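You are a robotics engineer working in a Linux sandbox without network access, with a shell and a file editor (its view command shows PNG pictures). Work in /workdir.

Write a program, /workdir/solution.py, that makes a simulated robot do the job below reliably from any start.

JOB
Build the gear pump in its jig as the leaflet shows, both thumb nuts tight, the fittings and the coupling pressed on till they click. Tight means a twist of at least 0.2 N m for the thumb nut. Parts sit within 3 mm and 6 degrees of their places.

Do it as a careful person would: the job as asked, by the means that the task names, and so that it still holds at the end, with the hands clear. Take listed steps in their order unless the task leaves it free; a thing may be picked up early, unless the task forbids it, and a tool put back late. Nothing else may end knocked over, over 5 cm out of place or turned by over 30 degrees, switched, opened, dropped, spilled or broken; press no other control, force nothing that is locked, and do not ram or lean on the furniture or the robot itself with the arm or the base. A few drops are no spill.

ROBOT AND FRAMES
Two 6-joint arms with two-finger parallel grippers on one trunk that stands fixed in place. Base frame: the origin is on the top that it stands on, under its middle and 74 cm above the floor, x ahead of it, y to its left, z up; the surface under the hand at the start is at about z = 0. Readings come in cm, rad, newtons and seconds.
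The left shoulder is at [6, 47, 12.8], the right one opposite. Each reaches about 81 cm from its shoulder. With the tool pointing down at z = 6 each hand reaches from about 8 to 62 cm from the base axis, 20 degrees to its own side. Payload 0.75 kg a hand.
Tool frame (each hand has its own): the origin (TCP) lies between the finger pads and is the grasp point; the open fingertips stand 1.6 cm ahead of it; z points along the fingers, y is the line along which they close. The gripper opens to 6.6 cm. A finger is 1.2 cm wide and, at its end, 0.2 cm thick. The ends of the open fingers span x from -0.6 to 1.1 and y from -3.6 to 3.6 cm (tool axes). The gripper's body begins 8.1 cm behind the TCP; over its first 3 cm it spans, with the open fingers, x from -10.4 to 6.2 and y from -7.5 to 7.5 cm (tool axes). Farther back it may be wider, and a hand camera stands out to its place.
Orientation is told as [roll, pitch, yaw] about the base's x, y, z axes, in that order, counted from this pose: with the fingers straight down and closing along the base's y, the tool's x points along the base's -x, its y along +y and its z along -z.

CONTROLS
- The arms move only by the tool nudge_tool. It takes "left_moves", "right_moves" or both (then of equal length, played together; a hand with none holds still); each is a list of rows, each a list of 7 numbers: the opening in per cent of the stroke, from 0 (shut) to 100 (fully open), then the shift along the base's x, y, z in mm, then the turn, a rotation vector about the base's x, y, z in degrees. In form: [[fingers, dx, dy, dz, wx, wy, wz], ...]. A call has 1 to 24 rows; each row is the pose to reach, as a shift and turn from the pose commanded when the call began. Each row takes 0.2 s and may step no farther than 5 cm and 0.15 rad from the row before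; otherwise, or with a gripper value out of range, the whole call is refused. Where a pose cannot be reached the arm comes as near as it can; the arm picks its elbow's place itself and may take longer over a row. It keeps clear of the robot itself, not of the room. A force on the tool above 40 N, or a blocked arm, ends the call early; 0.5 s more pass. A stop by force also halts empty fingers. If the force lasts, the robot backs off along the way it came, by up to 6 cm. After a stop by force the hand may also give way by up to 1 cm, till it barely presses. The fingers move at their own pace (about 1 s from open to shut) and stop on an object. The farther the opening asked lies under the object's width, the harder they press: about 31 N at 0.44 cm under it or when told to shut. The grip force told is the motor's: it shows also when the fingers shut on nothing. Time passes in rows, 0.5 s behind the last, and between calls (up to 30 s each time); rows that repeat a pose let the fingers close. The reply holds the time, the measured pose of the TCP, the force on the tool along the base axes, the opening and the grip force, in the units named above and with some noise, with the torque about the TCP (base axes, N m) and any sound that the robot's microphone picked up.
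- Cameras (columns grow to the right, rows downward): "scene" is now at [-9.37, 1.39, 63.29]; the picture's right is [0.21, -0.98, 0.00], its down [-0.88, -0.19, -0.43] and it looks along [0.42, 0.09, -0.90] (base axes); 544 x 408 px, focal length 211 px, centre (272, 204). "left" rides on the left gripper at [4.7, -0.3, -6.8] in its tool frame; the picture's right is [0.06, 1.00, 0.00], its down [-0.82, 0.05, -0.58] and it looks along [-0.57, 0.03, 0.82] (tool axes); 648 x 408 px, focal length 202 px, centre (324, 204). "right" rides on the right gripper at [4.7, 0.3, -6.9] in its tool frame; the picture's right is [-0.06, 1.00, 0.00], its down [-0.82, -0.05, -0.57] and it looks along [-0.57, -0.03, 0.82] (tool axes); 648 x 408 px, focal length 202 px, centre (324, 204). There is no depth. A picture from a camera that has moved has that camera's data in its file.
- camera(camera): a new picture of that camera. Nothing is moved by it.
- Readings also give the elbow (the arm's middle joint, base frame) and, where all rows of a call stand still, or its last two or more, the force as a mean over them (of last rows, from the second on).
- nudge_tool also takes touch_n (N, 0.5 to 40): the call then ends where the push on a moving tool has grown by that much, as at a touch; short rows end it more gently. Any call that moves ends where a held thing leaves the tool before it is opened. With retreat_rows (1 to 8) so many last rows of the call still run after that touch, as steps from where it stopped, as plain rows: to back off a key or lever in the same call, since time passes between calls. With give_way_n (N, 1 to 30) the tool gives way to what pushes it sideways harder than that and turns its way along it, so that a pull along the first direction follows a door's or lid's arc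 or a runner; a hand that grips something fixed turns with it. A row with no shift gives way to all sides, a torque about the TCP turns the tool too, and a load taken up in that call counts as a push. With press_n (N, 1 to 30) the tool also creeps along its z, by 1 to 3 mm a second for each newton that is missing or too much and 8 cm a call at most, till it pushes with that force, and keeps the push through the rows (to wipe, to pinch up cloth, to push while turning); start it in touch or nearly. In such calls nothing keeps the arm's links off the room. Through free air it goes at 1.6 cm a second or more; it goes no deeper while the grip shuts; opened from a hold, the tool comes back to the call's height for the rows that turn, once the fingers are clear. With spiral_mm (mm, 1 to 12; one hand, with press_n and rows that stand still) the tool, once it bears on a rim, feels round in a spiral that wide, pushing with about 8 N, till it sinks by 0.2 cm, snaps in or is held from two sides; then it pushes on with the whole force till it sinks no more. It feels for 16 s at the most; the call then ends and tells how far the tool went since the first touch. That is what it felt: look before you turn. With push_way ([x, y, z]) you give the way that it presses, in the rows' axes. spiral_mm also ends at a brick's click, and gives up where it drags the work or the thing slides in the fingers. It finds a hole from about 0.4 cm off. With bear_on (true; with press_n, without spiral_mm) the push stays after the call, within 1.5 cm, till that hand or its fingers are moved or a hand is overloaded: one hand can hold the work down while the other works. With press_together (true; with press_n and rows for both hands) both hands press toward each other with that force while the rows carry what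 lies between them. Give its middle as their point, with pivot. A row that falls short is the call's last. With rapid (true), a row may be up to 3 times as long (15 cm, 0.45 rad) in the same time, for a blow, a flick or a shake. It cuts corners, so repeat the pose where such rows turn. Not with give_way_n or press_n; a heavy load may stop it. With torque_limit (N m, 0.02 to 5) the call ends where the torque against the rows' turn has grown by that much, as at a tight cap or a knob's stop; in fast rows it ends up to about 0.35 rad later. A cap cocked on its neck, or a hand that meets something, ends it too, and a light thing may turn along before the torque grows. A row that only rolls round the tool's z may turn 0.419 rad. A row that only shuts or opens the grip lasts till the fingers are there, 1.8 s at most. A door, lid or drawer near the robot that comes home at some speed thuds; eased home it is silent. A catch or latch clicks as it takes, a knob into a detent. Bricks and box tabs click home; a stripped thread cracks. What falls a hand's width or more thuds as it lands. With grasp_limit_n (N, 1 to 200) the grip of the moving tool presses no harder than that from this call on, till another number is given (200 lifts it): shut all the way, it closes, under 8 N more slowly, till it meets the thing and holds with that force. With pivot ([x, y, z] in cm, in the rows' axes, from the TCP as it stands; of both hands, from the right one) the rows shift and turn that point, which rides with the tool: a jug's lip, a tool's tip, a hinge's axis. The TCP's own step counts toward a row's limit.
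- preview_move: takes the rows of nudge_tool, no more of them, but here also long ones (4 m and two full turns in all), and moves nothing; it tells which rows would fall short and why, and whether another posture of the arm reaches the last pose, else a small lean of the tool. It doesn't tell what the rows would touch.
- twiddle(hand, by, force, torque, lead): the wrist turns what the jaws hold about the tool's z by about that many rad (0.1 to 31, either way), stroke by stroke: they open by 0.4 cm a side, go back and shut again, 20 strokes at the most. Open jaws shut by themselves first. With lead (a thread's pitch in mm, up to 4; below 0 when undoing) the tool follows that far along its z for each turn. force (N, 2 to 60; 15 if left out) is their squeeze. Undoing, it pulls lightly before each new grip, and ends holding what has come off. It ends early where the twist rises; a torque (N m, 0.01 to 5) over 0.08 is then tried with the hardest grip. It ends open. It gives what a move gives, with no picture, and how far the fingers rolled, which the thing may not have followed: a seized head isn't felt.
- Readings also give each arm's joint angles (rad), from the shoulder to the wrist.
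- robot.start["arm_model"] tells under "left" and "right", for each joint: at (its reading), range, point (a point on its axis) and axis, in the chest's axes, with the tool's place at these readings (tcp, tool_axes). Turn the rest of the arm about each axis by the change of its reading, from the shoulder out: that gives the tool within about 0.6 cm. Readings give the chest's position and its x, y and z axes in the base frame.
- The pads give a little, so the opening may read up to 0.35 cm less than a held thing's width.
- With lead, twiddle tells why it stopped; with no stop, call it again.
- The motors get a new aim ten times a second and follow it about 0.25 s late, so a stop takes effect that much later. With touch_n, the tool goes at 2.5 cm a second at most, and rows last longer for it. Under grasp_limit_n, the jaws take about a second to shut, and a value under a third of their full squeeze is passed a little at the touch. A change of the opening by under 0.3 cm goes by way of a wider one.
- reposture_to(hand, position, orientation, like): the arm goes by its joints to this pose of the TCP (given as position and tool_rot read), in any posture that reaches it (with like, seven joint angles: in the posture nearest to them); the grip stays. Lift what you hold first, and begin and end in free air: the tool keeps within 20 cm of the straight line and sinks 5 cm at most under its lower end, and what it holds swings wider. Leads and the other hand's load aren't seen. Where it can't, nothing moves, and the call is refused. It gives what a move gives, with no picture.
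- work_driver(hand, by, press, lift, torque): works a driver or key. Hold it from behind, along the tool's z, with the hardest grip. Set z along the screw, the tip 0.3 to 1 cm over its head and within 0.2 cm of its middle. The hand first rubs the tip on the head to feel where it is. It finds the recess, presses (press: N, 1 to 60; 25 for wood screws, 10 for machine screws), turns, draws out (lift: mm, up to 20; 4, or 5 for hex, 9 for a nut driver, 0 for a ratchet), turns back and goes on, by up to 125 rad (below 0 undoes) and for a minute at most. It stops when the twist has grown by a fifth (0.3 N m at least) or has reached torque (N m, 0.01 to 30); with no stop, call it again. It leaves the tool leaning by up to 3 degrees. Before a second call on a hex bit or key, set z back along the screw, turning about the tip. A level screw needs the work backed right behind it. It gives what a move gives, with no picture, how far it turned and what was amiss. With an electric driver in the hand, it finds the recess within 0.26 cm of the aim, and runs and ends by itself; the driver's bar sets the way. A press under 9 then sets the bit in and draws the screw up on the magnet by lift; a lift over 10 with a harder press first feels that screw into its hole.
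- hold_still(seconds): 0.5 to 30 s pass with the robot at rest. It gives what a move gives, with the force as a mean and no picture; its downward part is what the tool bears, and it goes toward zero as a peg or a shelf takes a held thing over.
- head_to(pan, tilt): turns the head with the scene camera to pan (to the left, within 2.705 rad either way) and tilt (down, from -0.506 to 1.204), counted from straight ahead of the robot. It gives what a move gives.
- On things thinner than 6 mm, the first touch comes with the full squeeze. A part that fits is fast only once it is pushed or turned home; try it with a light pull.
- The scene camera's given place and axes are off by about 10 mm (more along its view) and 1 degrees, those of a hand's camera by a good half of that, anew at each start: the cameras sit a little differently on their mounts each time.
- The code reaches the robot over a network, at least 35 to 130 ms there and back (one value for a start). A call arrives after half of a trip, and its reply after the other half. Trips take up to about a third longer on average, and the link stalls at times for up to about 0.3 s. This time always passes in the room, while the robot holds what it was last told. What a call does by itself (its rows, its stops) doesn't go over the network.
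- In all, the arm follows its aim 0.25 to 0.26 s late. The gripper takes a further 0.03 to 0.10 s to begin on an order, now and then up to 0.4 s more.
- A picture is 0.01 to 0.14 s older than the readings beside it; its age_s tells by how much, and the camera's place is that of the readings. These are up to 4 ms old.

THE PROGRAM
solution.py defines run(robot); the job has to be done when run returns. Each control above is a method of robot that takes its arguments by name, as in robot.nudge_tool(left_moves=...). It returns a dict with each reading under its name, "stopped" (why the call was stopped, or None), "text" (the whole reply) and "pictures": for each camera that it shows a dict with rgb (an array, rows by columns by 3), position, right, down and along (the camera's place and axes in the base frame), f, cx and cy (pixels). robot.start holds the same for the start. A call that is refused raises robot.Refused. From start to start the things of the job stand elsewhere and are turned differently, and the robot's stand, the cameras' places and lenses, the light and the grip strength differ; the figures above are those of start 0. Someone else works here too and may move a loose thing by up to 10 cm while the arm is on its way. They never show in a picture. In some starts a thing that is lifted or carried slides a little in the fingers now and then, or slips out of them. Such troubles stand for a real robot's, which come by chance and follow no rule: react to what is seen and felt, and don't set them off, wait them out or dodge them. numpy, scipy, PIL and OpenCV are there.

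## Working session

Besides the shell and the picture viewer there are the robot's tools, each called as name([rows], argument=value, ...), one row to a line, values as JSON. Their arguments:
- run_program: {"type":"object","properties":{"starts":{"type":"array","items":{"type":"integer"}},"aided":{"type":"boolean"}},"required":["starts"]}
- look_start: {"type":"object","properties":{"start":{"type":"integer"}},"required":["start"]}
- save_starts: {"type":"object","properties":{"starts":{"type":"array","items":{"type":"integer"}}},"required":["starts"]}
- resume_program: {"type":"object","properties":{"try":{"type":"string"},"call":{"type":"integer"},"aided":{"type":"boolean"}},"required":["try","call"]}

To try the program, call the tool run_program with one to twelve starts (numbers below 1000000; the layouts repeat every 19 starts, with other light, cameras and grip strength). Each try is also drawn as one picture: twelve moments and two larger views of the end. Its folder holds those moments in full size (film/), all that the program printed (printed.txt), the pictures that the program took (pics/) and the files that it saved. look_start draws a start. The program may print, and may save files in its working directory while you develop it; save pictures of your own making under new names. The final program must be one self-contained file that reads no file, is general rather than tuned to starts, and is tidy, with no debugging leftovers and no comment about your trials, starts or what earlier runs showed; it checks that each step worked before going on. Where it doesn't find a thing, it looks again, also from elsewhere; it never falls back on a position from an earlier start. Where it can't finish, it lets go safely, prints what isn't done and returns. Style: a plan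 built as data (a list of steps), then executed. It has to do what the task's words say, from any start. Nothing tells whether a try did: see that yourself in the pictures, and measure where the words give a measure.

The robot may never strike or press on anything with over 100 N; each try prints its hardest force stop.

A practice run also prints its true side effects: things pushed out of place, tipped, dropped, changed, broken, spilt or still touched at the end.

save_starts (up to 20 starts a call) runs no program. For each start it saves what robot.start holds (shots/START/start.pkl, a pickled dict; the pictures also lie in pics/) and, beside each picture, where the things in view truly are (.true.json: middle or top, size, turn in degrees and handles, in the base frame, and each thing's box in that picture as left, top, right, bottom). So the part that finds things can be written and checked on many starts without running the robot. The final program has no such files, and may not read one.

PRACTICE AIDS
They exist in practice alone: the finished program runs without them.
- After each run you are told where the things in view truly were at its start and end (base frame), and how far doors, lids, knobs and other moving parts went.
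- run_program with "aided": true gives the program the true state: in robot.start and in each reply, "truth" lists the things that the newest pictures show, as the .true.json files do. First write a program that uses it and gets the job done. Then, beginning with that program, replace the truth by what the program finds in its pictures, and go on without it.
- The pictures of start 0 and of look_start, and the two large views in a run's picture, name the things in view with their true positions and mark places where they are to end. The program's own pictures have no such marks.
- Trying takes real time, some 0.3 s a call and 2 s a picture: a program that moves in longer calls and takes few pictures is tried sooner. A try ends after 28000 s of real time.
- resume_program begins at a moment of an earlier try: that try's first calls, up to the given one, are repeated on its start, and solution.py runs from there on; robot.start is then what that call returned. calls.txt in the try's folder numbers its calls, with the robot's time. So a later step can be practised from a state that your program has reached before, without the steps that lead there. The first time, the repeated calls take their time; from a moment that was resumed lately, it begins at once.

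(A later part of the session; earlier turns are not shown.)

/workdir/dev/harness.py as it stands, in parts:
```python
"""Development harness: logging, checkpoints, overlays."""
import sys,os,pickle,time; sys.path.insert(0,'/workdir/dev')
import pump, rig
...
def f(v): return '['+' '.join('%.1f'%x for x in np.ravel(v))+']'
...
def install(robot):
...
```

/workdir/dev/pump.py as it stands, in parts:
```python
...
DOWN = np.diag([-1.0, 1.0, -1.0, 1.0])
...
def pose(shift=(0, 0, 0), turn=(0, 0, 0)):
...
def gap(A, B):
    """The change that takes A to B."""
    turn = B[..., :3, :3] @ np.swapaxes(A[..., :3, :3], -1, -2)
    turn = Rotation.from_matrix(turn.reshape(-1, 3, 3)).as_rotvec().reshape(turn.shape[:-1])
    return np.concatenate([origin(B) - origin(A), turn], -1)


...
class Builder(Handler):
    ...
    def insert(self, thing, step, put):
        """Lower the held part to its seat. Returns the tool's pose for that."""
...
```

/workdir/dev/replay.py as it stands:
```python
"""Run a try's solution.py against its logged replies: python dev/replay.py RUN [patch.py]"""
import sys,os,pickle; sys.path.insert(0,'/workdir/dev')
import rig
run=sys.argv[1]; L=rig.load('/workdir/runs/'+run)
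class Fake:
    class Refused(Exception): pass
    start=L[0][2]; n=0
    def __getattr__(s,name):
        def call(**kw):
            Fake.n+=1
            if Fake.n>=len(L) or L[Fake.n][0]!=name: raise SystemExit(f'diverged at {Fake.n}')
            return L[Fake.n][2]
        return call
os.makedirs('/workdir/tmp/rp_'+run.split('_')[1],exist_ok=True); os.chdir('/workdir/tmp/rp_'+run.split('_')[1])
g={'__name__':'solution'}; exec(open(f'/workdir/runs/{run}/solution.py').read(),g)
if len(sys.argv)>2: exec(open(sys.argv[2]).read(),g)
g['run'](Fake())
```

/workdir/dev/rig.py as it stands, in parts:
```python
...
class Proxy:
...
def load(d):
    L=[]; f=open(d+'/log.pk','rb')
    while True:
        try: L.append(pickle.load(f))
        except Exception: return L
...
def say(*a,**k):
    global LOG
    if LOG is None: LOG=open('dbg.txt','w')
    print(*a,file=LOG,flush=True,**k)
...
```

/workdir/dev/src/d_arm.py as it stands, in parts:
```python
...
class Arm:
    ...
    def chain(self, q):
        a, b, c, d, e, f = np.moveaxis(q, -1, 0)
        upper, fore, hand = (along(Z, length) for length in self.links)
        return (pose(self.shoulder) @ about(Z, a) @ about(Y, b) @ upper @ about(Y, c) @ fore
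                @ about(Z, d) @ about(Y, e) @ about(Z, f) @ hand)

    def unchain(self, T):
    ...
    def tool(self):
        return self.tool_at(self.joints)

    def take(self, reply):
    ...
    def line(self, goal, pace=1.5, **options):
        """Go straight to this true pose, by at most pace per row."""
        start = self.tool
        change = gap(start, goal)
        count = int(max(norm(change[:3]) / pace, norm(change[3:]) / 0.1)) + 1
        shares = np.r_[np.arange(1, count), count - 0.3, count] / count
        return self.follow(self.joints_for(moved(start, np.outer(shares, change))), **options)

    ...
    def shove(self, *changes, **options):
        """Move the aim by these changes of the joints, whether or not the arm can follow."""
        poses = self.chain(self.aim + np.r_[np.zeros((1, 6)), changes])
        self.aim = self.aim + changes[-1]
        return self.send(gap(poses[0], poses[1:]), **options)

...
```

```bash
cd /workdir; cat > /workdir/tmp/p.py <<'E'
old=Arm.send
def fo(s,rows,**k):
    q=s.joints; r=old(s,rows,**k)
    if 565<S.robot.n<602: print(S.robot.n,len(rows),'row',f(np.array(rows[-1])*MM),'dq',f(1e3*(s.joints-q)[:5]),'roll %.1f'%s.joints[5],'z %.2f'%s.tool[2,3],'F',r['right_wrist_force'],s.opening)
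    return r
Arm.send=fo
old2=Arm.follow
def fo2(s,path,**k):
    q=s.joints;r=old2(s,path,**k)
    if 565<S.robot.n<602: print('      step',f(1e3*(path[-1]-q)[:5]),'ways',s.ways[:5],'lead',f(1e3*(s.aim-s.joints)[:5]))
    return r
Arm.follow=fo2
E
python dev/replay.py 022_start16 /workdir/tmp/p.py; python - <<'E'
import pickle
for k in range(0,19,3):
    s=pickle.load(open(f'/workdir/shots/{k}/start.pkl','rb')); print(s['left_tool_rot'],s['right_tool_rot'],s['left_position'],s['right_position'])
E
```

```text
566 2 row [0.0 0.0 -2.0 -0.2 0.1 0.0] dq [-0.3 -1.1 1.6 0.1 -2.5] roll -0.1 z 9.59 F [0.3, 3.6, 13.6] 2.57
      step [0.0 5.0 0.0 0.0 -1.4] ways [-1.  1.  1.  1. -1.] lead [1.2 18.8 16.9 -17.6 -23.6]
567 2 row [0.0 0.0 -2.9 -0.3 0.1 0.0] dq [0.0 0.0 0.0 0.0 0.0] roll -0.1 z 9.59 F [-3.2, -1.9, 14.6] 2.57
      step [0.0 7.1 0.0 0.0 -2.1] ways [-1.  1.  1.  1. -1.] lead [1.2 26.0 16.9 -17.6 -25.6]
568 2 row [0.0 0.0 -2.9 -0.3 0.1 0.0] dq [0.5 -0.1 1.6 -0.9 -3.5] roll -0.1 z 9.55 F [-2.2, 0.5, 17.2] 2.57
      step [0.0 7.1 0.0 0.0 -2.1] ways [-1.  1.  1.  1. -1.] lead [0.7 33.2 15.3 -16.7 -24.1]
569 1 row [0.1 0.1 7.5 0.9 -0.6 0.0] dq [-0.5 -0.2 0.3 0.1 -2.1] roll -0.1 z 9.55 F [3.1, 7.6, 12.2] 2.58
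570 22 row [-0.0 -1.0 -0.5 1.7 -3.4 -164.8] dq [10.1 7.7 -7.9 -29.4 24.3] roll 2.8 z 9.45 F [-5.1, -6.7, 0.5] 2.54
      step [-3.5 -0.5 2.6 5.2 0.2] ways [-1.  1.  1.  1. -1.] lead [-12.3 4.8 28.7 17.1 -46.6]
571 2 row [0.0 0.0 0.0 0.0 0.0 0.0] dq [-0.8 4.7 -0.4 -1.3 2.7] roll 2.8 z 9.27 F [-4.0, -5.4, 0.5] 3.75
572 24 row [0.6 2.3 16.3 2.4 1.1 -176.4] dq [-26.5 -31.2 28.2 62.4 -40.9] roll -0.4 z 9.78 F [-2.3, -2.4, -6.3] 3.75
573 18 row [-0.0 0.8 0.9 -1.6 -5.7 137.3] dq [1.7 0.5 -27.7 -13.7 36.7] roll -2.8 z 10.53 F [-3.2, -6.6, -3.3] 3.75
      step [-13.8 -14.1 13.4 36.9 -25.9] ways [-1. -1.  1.  1. -1.] lead [-0.6 -20.4 42.0 6.6 -71.1]
574 2 row [-1.6 0.6 -0.3 0.2 0.4 1.1] dq [0.8 -0.8 1.2 2.7 -2.1] roll -2.8 z 10.53 F [-0.3, -1.4, 0.0] 3.75
      step [0.0 0.0 1.3 9.3 0.0] ways [-1. -1.  1.  1. -1.] lead [-1.5 -19.6 42.1 13.2 -69.0]
575 2 row [-1.0 0.1 -0.4 0.1 0.3 0.1] dq [-0.4 1.0 -1.7 4.8 -1.7] roll -2.8 z 10.54 F [1.4, 3.1, 1.4] 3.75
      step [0.0 0.0 1.5 4.9 0.0] ways [-1. -1.  1.  1. -1.] lead [-1.1 -20.6 45.4 13.4 -67.3]
576 2 row [0.0 0.0 0.0 0.0 0.0 0.0] dq [0.2 -0.0 0.4 0.0 -0.3] roll -2.8 z 10.53 F [1.7, 0.2, 0.5] 2.57
577 24 row [-0.6 -1.3 -15.6 -2.0 6.8 -169.5] dq [-5.0 -10.4 31.0 19.5 -43.8] roll 0.1 z 10.12 F [2.0, 1.6, 18.7] 2.54
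578 20 row [0.1 -0.0 -0.5 -3.2 3.5 -153.8] dq [11.0 17.5 -20.7 -29.3 31.0] roll 2.8 z 9.95 F [-5.2, -10.5, 7.4] 2.53
      step [-0.5 2.4 -0.1 -0.4 -0.7] ways [-1.  1.  1.  1. -1.] lead [-7.9 11.8 34.7 22.7 -55.0]
579 2 row [0.0 0.0 0.0 0.0 0.0 0.0] dq [0.7 12.8 -0.4 -0.7 -1.0] roll 2.8 z 9.43 F [-0.2, -0.9, 3.6] 3.74
580 24 row [-0.2 1.7 14.8 -1.0 6.3 -174.9] dq [-10.0 -24.3 28.7 38.9 -36.2] roll -0.4 z 9.67 F [-1.1, 0.2, -4.9] 3.74
581 18 row [0.0 -0.1 -0.2 -1.3 -7.1 138.0] dq [9.1 -1.4 -28.8 -34.9 43.5] roll -2.8 z 10.49 F [-1.3, -4.5, -1.4] 3.74
      step [3.4 -2.2 5.1 -8.8 -6.9] ways [ 1. -1.  1. -1. -1.] lead [0.7 -14.6 40.2 5.7 -68.1]
582 2 row [0.4 -0.3 -0.0 -0.3 -0.6 0.8] dq [4.7 0.1 -0.3 -12.4 -3.2] roll -2.8 z 10.49 F [-3.4, -7.4, -2.1] 3.74
      step [4.3 0.0 0.0 -12.7 0.0] ways [ 1. -1.  1. -1. -1.] lead [0.3 -14.8 40.5 5.5 -64.8]
583 2 row [-0.3 -0.5 -0.5 -0.1 0.1 -0.8] dq [2.4 -0.3 -0.0 -1.4 2.8] roll -2.8 z 10.50 F [0.4, 1.0, 1.9] 3.74
      step [0.0 0.0 1.8 0.0 0.0] ways [ 1. -1.  1. -1. -1.] lead [-2.1 -14.5 42.3 6.9 -67.6]
584 2 row [0.0 0.0 0.0 0.0 0.0 0.0] dq [-0.3 0.0 0.3 0.0 -0.4] roll -2.8 z 10.49 F [0.6, 0.2, 4.1] 2.58
585 24 row [-0.6 -1.3 -15.6 -1.9 -4.7 176.0] dq [-6.1 -7.1 23.2 9.8 -46.6] roll 0.4 z 10.15 F [2.8, 0.8, 19.8] 2.54
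586 18 row [0.1 -0.0 -0.4 0.0 1.5 -138.0] dq [12.1 15.4 -16.6 -29.5 41.5] roll 2.8 z 9.96 F [-7.9, -13.5, 10.3] 2.54
      step [-0.5 2.5 -0.1 -0.4 -0.7] ways [ 1.  1.  1. -1. -1.] lead [-8.3 16.5 35.2 26.2 -62.8]
587 2 row [0.0 0.0 0.0 0.0 0.0 0.0] dq [1.5 20.3 -0.9 4.5 -0.8] roll 2.8 z 9.15 F [-1.9, -4.6, 1.3] 3.76
588 24 row [2.9 1.3 15.9 1.3 5.7 -176.5] dq [-26.2 -29.8 30.6 58.2 -49.7] roll -0.4 z 9.57 F [0.3, 3.5, -3.4] 3.76
589 18 row [0.9 0.4 0.6 -1.4 -8.0 137.3] dq [1.8 -0.8 -30.9 -21.5 43.3] roll -2.8 z 10.44 F [-1.6, -3.4, -0.3] 3.76
      step [-10.0 -3.9 1.2 16.3 -10.4] ways [-1. -1.  1.  1. -1.] lead [-0.4 -14.0 37.7 6.3 -65.9]
590 2 row [-3.5 0.9 -0.9 -0.9 -1.1 2.0] dq [21.2 -0.1 0.0 -25.6 1.0] roll -2.8 z 10.43 F [-2.9, -5.1, -1.9] 3.76
      step [14.6 0.0 3.0 -20.6 0.0] ways [ 1. -1.  1. -1. -1.] lead [-1.9 -13.8 40.6 6.2 -66.8]
591 2 row [0.8 -1.4 -0.7 -0.3 -0.2 -1.1] dq [1.3 -0.1 0.2 -12.1 1.7] roll -2.8 z 10.43 F [-0.3, -2.4, 2.0] 3.76
      step [0.0 0.0 2.4 -7.8 0.0] ways [ 1. -1.  1. -1. -1.] lead [-3.2 -13.7 42.9 10.4 -68.5]
592 2 row [0.0 0.0 0.0 0.0 0.0 0.0] dq [1.3 0.5 -0.7 -1.4 -0.4] roll -2.8 z 10.43 F [-1.0, -1.6, 4.6] 2.52
593 24 row [-0.6 -1.4 -15.6 -4.1 -4.6 176.5] dq [-6.7 -12.3 31.4 17.1 -49.7] roll 0.4 z 10.07 F [0.8, -1.8, 18.9] 2.55
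594 18 row [0.1 -0.0 -0.4 1.8 1.4 -137.6] dq [11.6 18.7 -21.7 -29.6 35.1] roll 2.8 z 9.89 F [-6.0, -8.6, 10.6] 2.54
      step [-0.5 2.5 -0.2 -0.4 -0.6] ways [ 1.  1.  1. -1. -1.] lead [-10.0 18.7 33.6 23.9 -54.2]
595 2 row [0.0 0.0 0.0 0.0 0.0 0.0] dq [0.5 21.2 -1.9 1.1 1.5] roll 2.8 z 9.07 F [-3.7, -5.5, -0.6] 3.74
596 24 row [2.4 1.1 3.4 1.0 2.9 -177.2] dq [-30.3 -0.4 17.1 66.9 -27.3] roll -0.4 z 8.64 F [-2.2, -2.0, -2.2] 3.74
597 18 row [0.4 0.1 0.5 1.1 -3.2 137.1] dq [1.7 6.7 -32.1 -16.3 48.7] roll -2.8 z 9.24 F [-3.2, -6.5, 0.4] 3.74
      step [-14.7 0.1 -4.1 30.1 3.9] ways [-1.  1. -1.  1.  1.] lead [-1.6 -8.6 36.5 7.2 -66.1]
598 2 row [-2.4 2.0 0.4 -0.6 -1.2 2.0] dq [19.1 1.0 -1.3 -25.8 -1.1] roll -2.8 z 9.22 F [-3.6, -7.7, -0.6] 3.74
      step [13.8 0.0 -1.8 -20.5 0.0] ways [ 1.  1. -1. -1.  1.] lead [-1.8 -9.6 36.0 7.5 -65.1]
599 2 row [0.8 -0.5 0.0 -0.1 -0.2 -0.7] dq [0.8 1.2 -2.0 -3.7 3.1] roll -2.8 z 9.23 F [-5.2, -10.5, -1.9] 3.74
      step [0.0 0.0 0.0 -5.0 0.0] ways [ 1.  1. -1. -1.  1.] lead [-2.7 -10.8 38.1 6.2 -68.2]
600 2 row [0.0 0.0 0.0 0.0 0.0 0.0] dq [-1.1 -1.5 1.9 0.4 -2.5] roll -2.8 z 9.24 F [-1.9, -3.9, 2.5] 2.58
601 24 row [0.2 -0.0 -0.6 -2.1 -2.7 176.2] dq [-4.5 -13.3 25.5 11.1 -45.5] roll 0.4 z 9.10 F [2.5, 2.5, 9.0] 2.57
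ok
[0.007, 0.011, -0.001] [-0.01, 0.007, 0.0] [36.09, 21.18, 22.43] [34.46, -8.04, 22.36]
[0.005, 0.009, -0.002] [-0.012, 0.007, 0.001] [31.55, 27.46, 31.92] [28.98, -0.78, 22.28]
[0.009, 0.007, 0.0] [-0.012, 0.007, 0.003] [32.5, 14.16, 25.32] [28.15, -7.15, 26.26]
[0.009, 0.007, 0.0] [-0.01, 0.011, 0.002] [31.54, 16.16, 27.44] [33.86, -10.28, 22.35]
[0.008, 0.007, 0.002] [-0.01, 0.007, 0.001] [31.55, 16.2, 24.61] [34.39, -8.47, 22.42]
[0.01, 0.005, 0.0] [-0.01, 0.005, 0.0] [32.25, 14.61, 22.48] [26.94, -10.69, 27.47]
[0.007, 0.005, 0.0] [-0.009, 0.005, 0.002] [32.18, 14.84, 22.52] [33.96, -9.95, 22.37]
```

```bash
cd /workdir; cat > solution.py <<'E'
import sys; sys.path.insert(0,'/workdir/dev')
from harness import *
def run(robot):
    robot=rig.Proxy(robot); install(robot)
    b=Builder(robot); arm=b.arms[1]
    def wob(tag):
        say(tag)
        for to in (-2.8,-1.4,0,1.4,2.8,0.9):
            q=arm.aim.copy(); g=q.copy(); g[5]=to
            arm.shove(*(np.linspace(q,g,25)[1:]-q)) if abs(to-q[5])<3.3 else [arm.shove(*(np.linspace(q,(q+g)/2,25)[1:]-q)) for _ in (0,1)]
            say('  ',to,'lead',f(1e3*(arm.aim-arm.joints)),'pos',f(10*gap(arm.chain(arm.aim),arm.told)[:3]))
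    arm.line(pose((-6,-14,0))@arm.tool)
    wob('plain')
    r=arm.reply; arm.take(robot.reposture_to(hand='right',position=r['right_position'],orientation=r['right_tool_rot'])); say(r['right_position'],r['right_tool_rot'],'->',arm.reply['right_position'],arm.reply['right_tool_rot'],arm.reply['t']-r['t'])
    T=pose(r['right_position']); T[:3,:3]=Rotation.from_euler('xyz',r['right_tool_rot']).as_matrix(); arm.aim=arm.unchain(T@DOWN)
    wob('reposture')
    say(robot.preview_move(right_moves=[[100,0,0,10,0,0,0]])['text'][:600])
    print('ok')
E
```

```text
(no output)
```

run_program(starts=[16])

```text
start 16: the program ran to its end; ended at 79 s after 17 calls; force stops 0; side effects: none; picture: runs/023_start16/film.png
truly, at the start (base frame, cm): idler axle middle [12.6, 35.6, 1.9], turned 56.0 degrees; drive gear middle [30.6, 32.3, 3.1], turned -155.0 degrees; idler gear middle [6.8, 11.8, 0.7], turned -101.0 degrees; gear housing middle [25.4, 19.3, 0.8], turned -91.0 degrees; pump cover middle [35.4, 14.3, 0.6], turned -121.0 degrees; flanged bush middle [23.1, -20.8, 1.0], turned -24.0 degrees; small washer middle [13.0, -5.5, 1.4], turned -91.0 degrees; small washer middle [13.0, -10.7, 1.4], turned -91.0 degrees; inlet fitting middle [17.0, 1.8, 1.6], turned 84.0 degrees; outlet fitting middle [26.9, -37.4, 1.6], turned 104.0 degrees; thumb nut middle [28.7, -23.3, 1.2], turned -146.0 degrees; thumb nut middle [9.0, -26.1, 1.2], turned 140.0 degrees; drive coupling middle [34.4, -0.7, 1.5], turned 37.0 degrees; pump base middle [26.5, -6.0, 3.8], turned -90.0 degrees; pump leaflet middle [52.9, -10.4, 13.3], turned -91.0 degrees; shaft block middle [16.7, 18.4, 0.9], turned -96.0 degrees
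truly, at the end (base frame, cm): idler axle middle [12.6, 35.6, 1.9], turned 56.0 degrees; drive gear middle [30.6, 32.3, 3.1], turned -155.0 degrees; idler gear middle [6.8, 11.8, 0.7], turned -101.0 degrees; gear housing middle [25.4, 19.3, 0.8], turned -91.0 degrees; pump cover middle [35.4, 14.3, 0.6], turned -121.0 degrees; flanged bush middle [23.1, -20.8, 1.0], turned -24.0 degrees; small washer middle [13.0, -5.5, 1.4], turned -91.0 degrees; small washer middle [13.0, -10.7, 1.4], turned -91.0 degrees; inlet fitting middle [17.0, 1.8, 1.6], turned 84.0 degrees; outlet fitting middle [26.9, -37.4, 1.6], turned 104.0 degrees; thumb nut middle [28.7, -23.3, 1.2], turned -146.0 degrees; thumb nut middle [9.0, -26.1, 1.2], turned 140.0 degrees; drive coupling middle [34.4, -0.7, 1.5], turned 37.0 degrees; pump base middle [26.5, -6.0, 3.8], turned -90.0 degrees; fitting block middle [16.0, -28.5, 0.9], turned -90.0 degrees; pump leaflet middle [52.9, -10.4, 13.3], turned -91.0 degrees
ok
```

```bash
cd /workdir; cat runs/023*/dbg.txt | cut -c1-400
```

```text
  c1 line [0.6 0.2 5.5 0.4 -0.2 -0.0] z 21.26 F [6.6 10.7 5.1] w 6.61
plain
   -2.8 lead [-2.8 -14.6 43.2 13.7 -67.6 -15.4] pos [-0.9 -3.8 7.8]
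   -1.4 lead [6.5 -16.4 45.3 -14.6 -63.0 17.1] pos [-1.7 -1.2 7.7]
   0 lead [13.5 -13.9 20.1 -18.4 -20.8 15.2] pos [1.8 0.2 1.0]
   1.4 lead [-3.1 -5.1 7.7 12.3 -9.0 2.8] pos [1.2 -0.6 0.5]
   2.8 lead [-11.2 -4.8 29.7 24.5 -46.7 -3.9] pos [-1.2 -2.8 7.3]
   0.9 lead [0.7 -3.1 9.7 0.4 -8.8 -4.3] pos [0.6 0.2 1.8]
[29.17, -18.7, 22.93] [-0.003, -0.004, -0.017] -> [29.14, -18.71, 22.77] [-0.005, -0.002, -0.016] 0.7999999999999972
reposture
   -2.8 lead [0.6 -6.6 -7.9 -1.5 3.6 -5.6] pos [-0.2 -0.1 -4.8]
   -1.4 lead [0.5 -7.0 -7.8 -1.8 3.0 8.2] pos [-0.3 -0.1 -4.9]
   0 lead [0.3 -7.1 -7.8 -0.9 0.7 8.0] pos [-0.5 -0.5 -4.9]
   1.4 lead [-0.3 -7.7 -5.3 0.0 -3.4 9.4] pos [-0.7 -0.7 -4.4]
   2.8 lead [-0.4 -9.2 -2.8 2.7 -3.4 6.3] pos [0.1 -0.5 -4.2]
   0.9 lead [-0.4 -9.8 -4.7 0.5 0.9 -8.7] pos [0.1 0.2 -5.0]
every row is in reach
```

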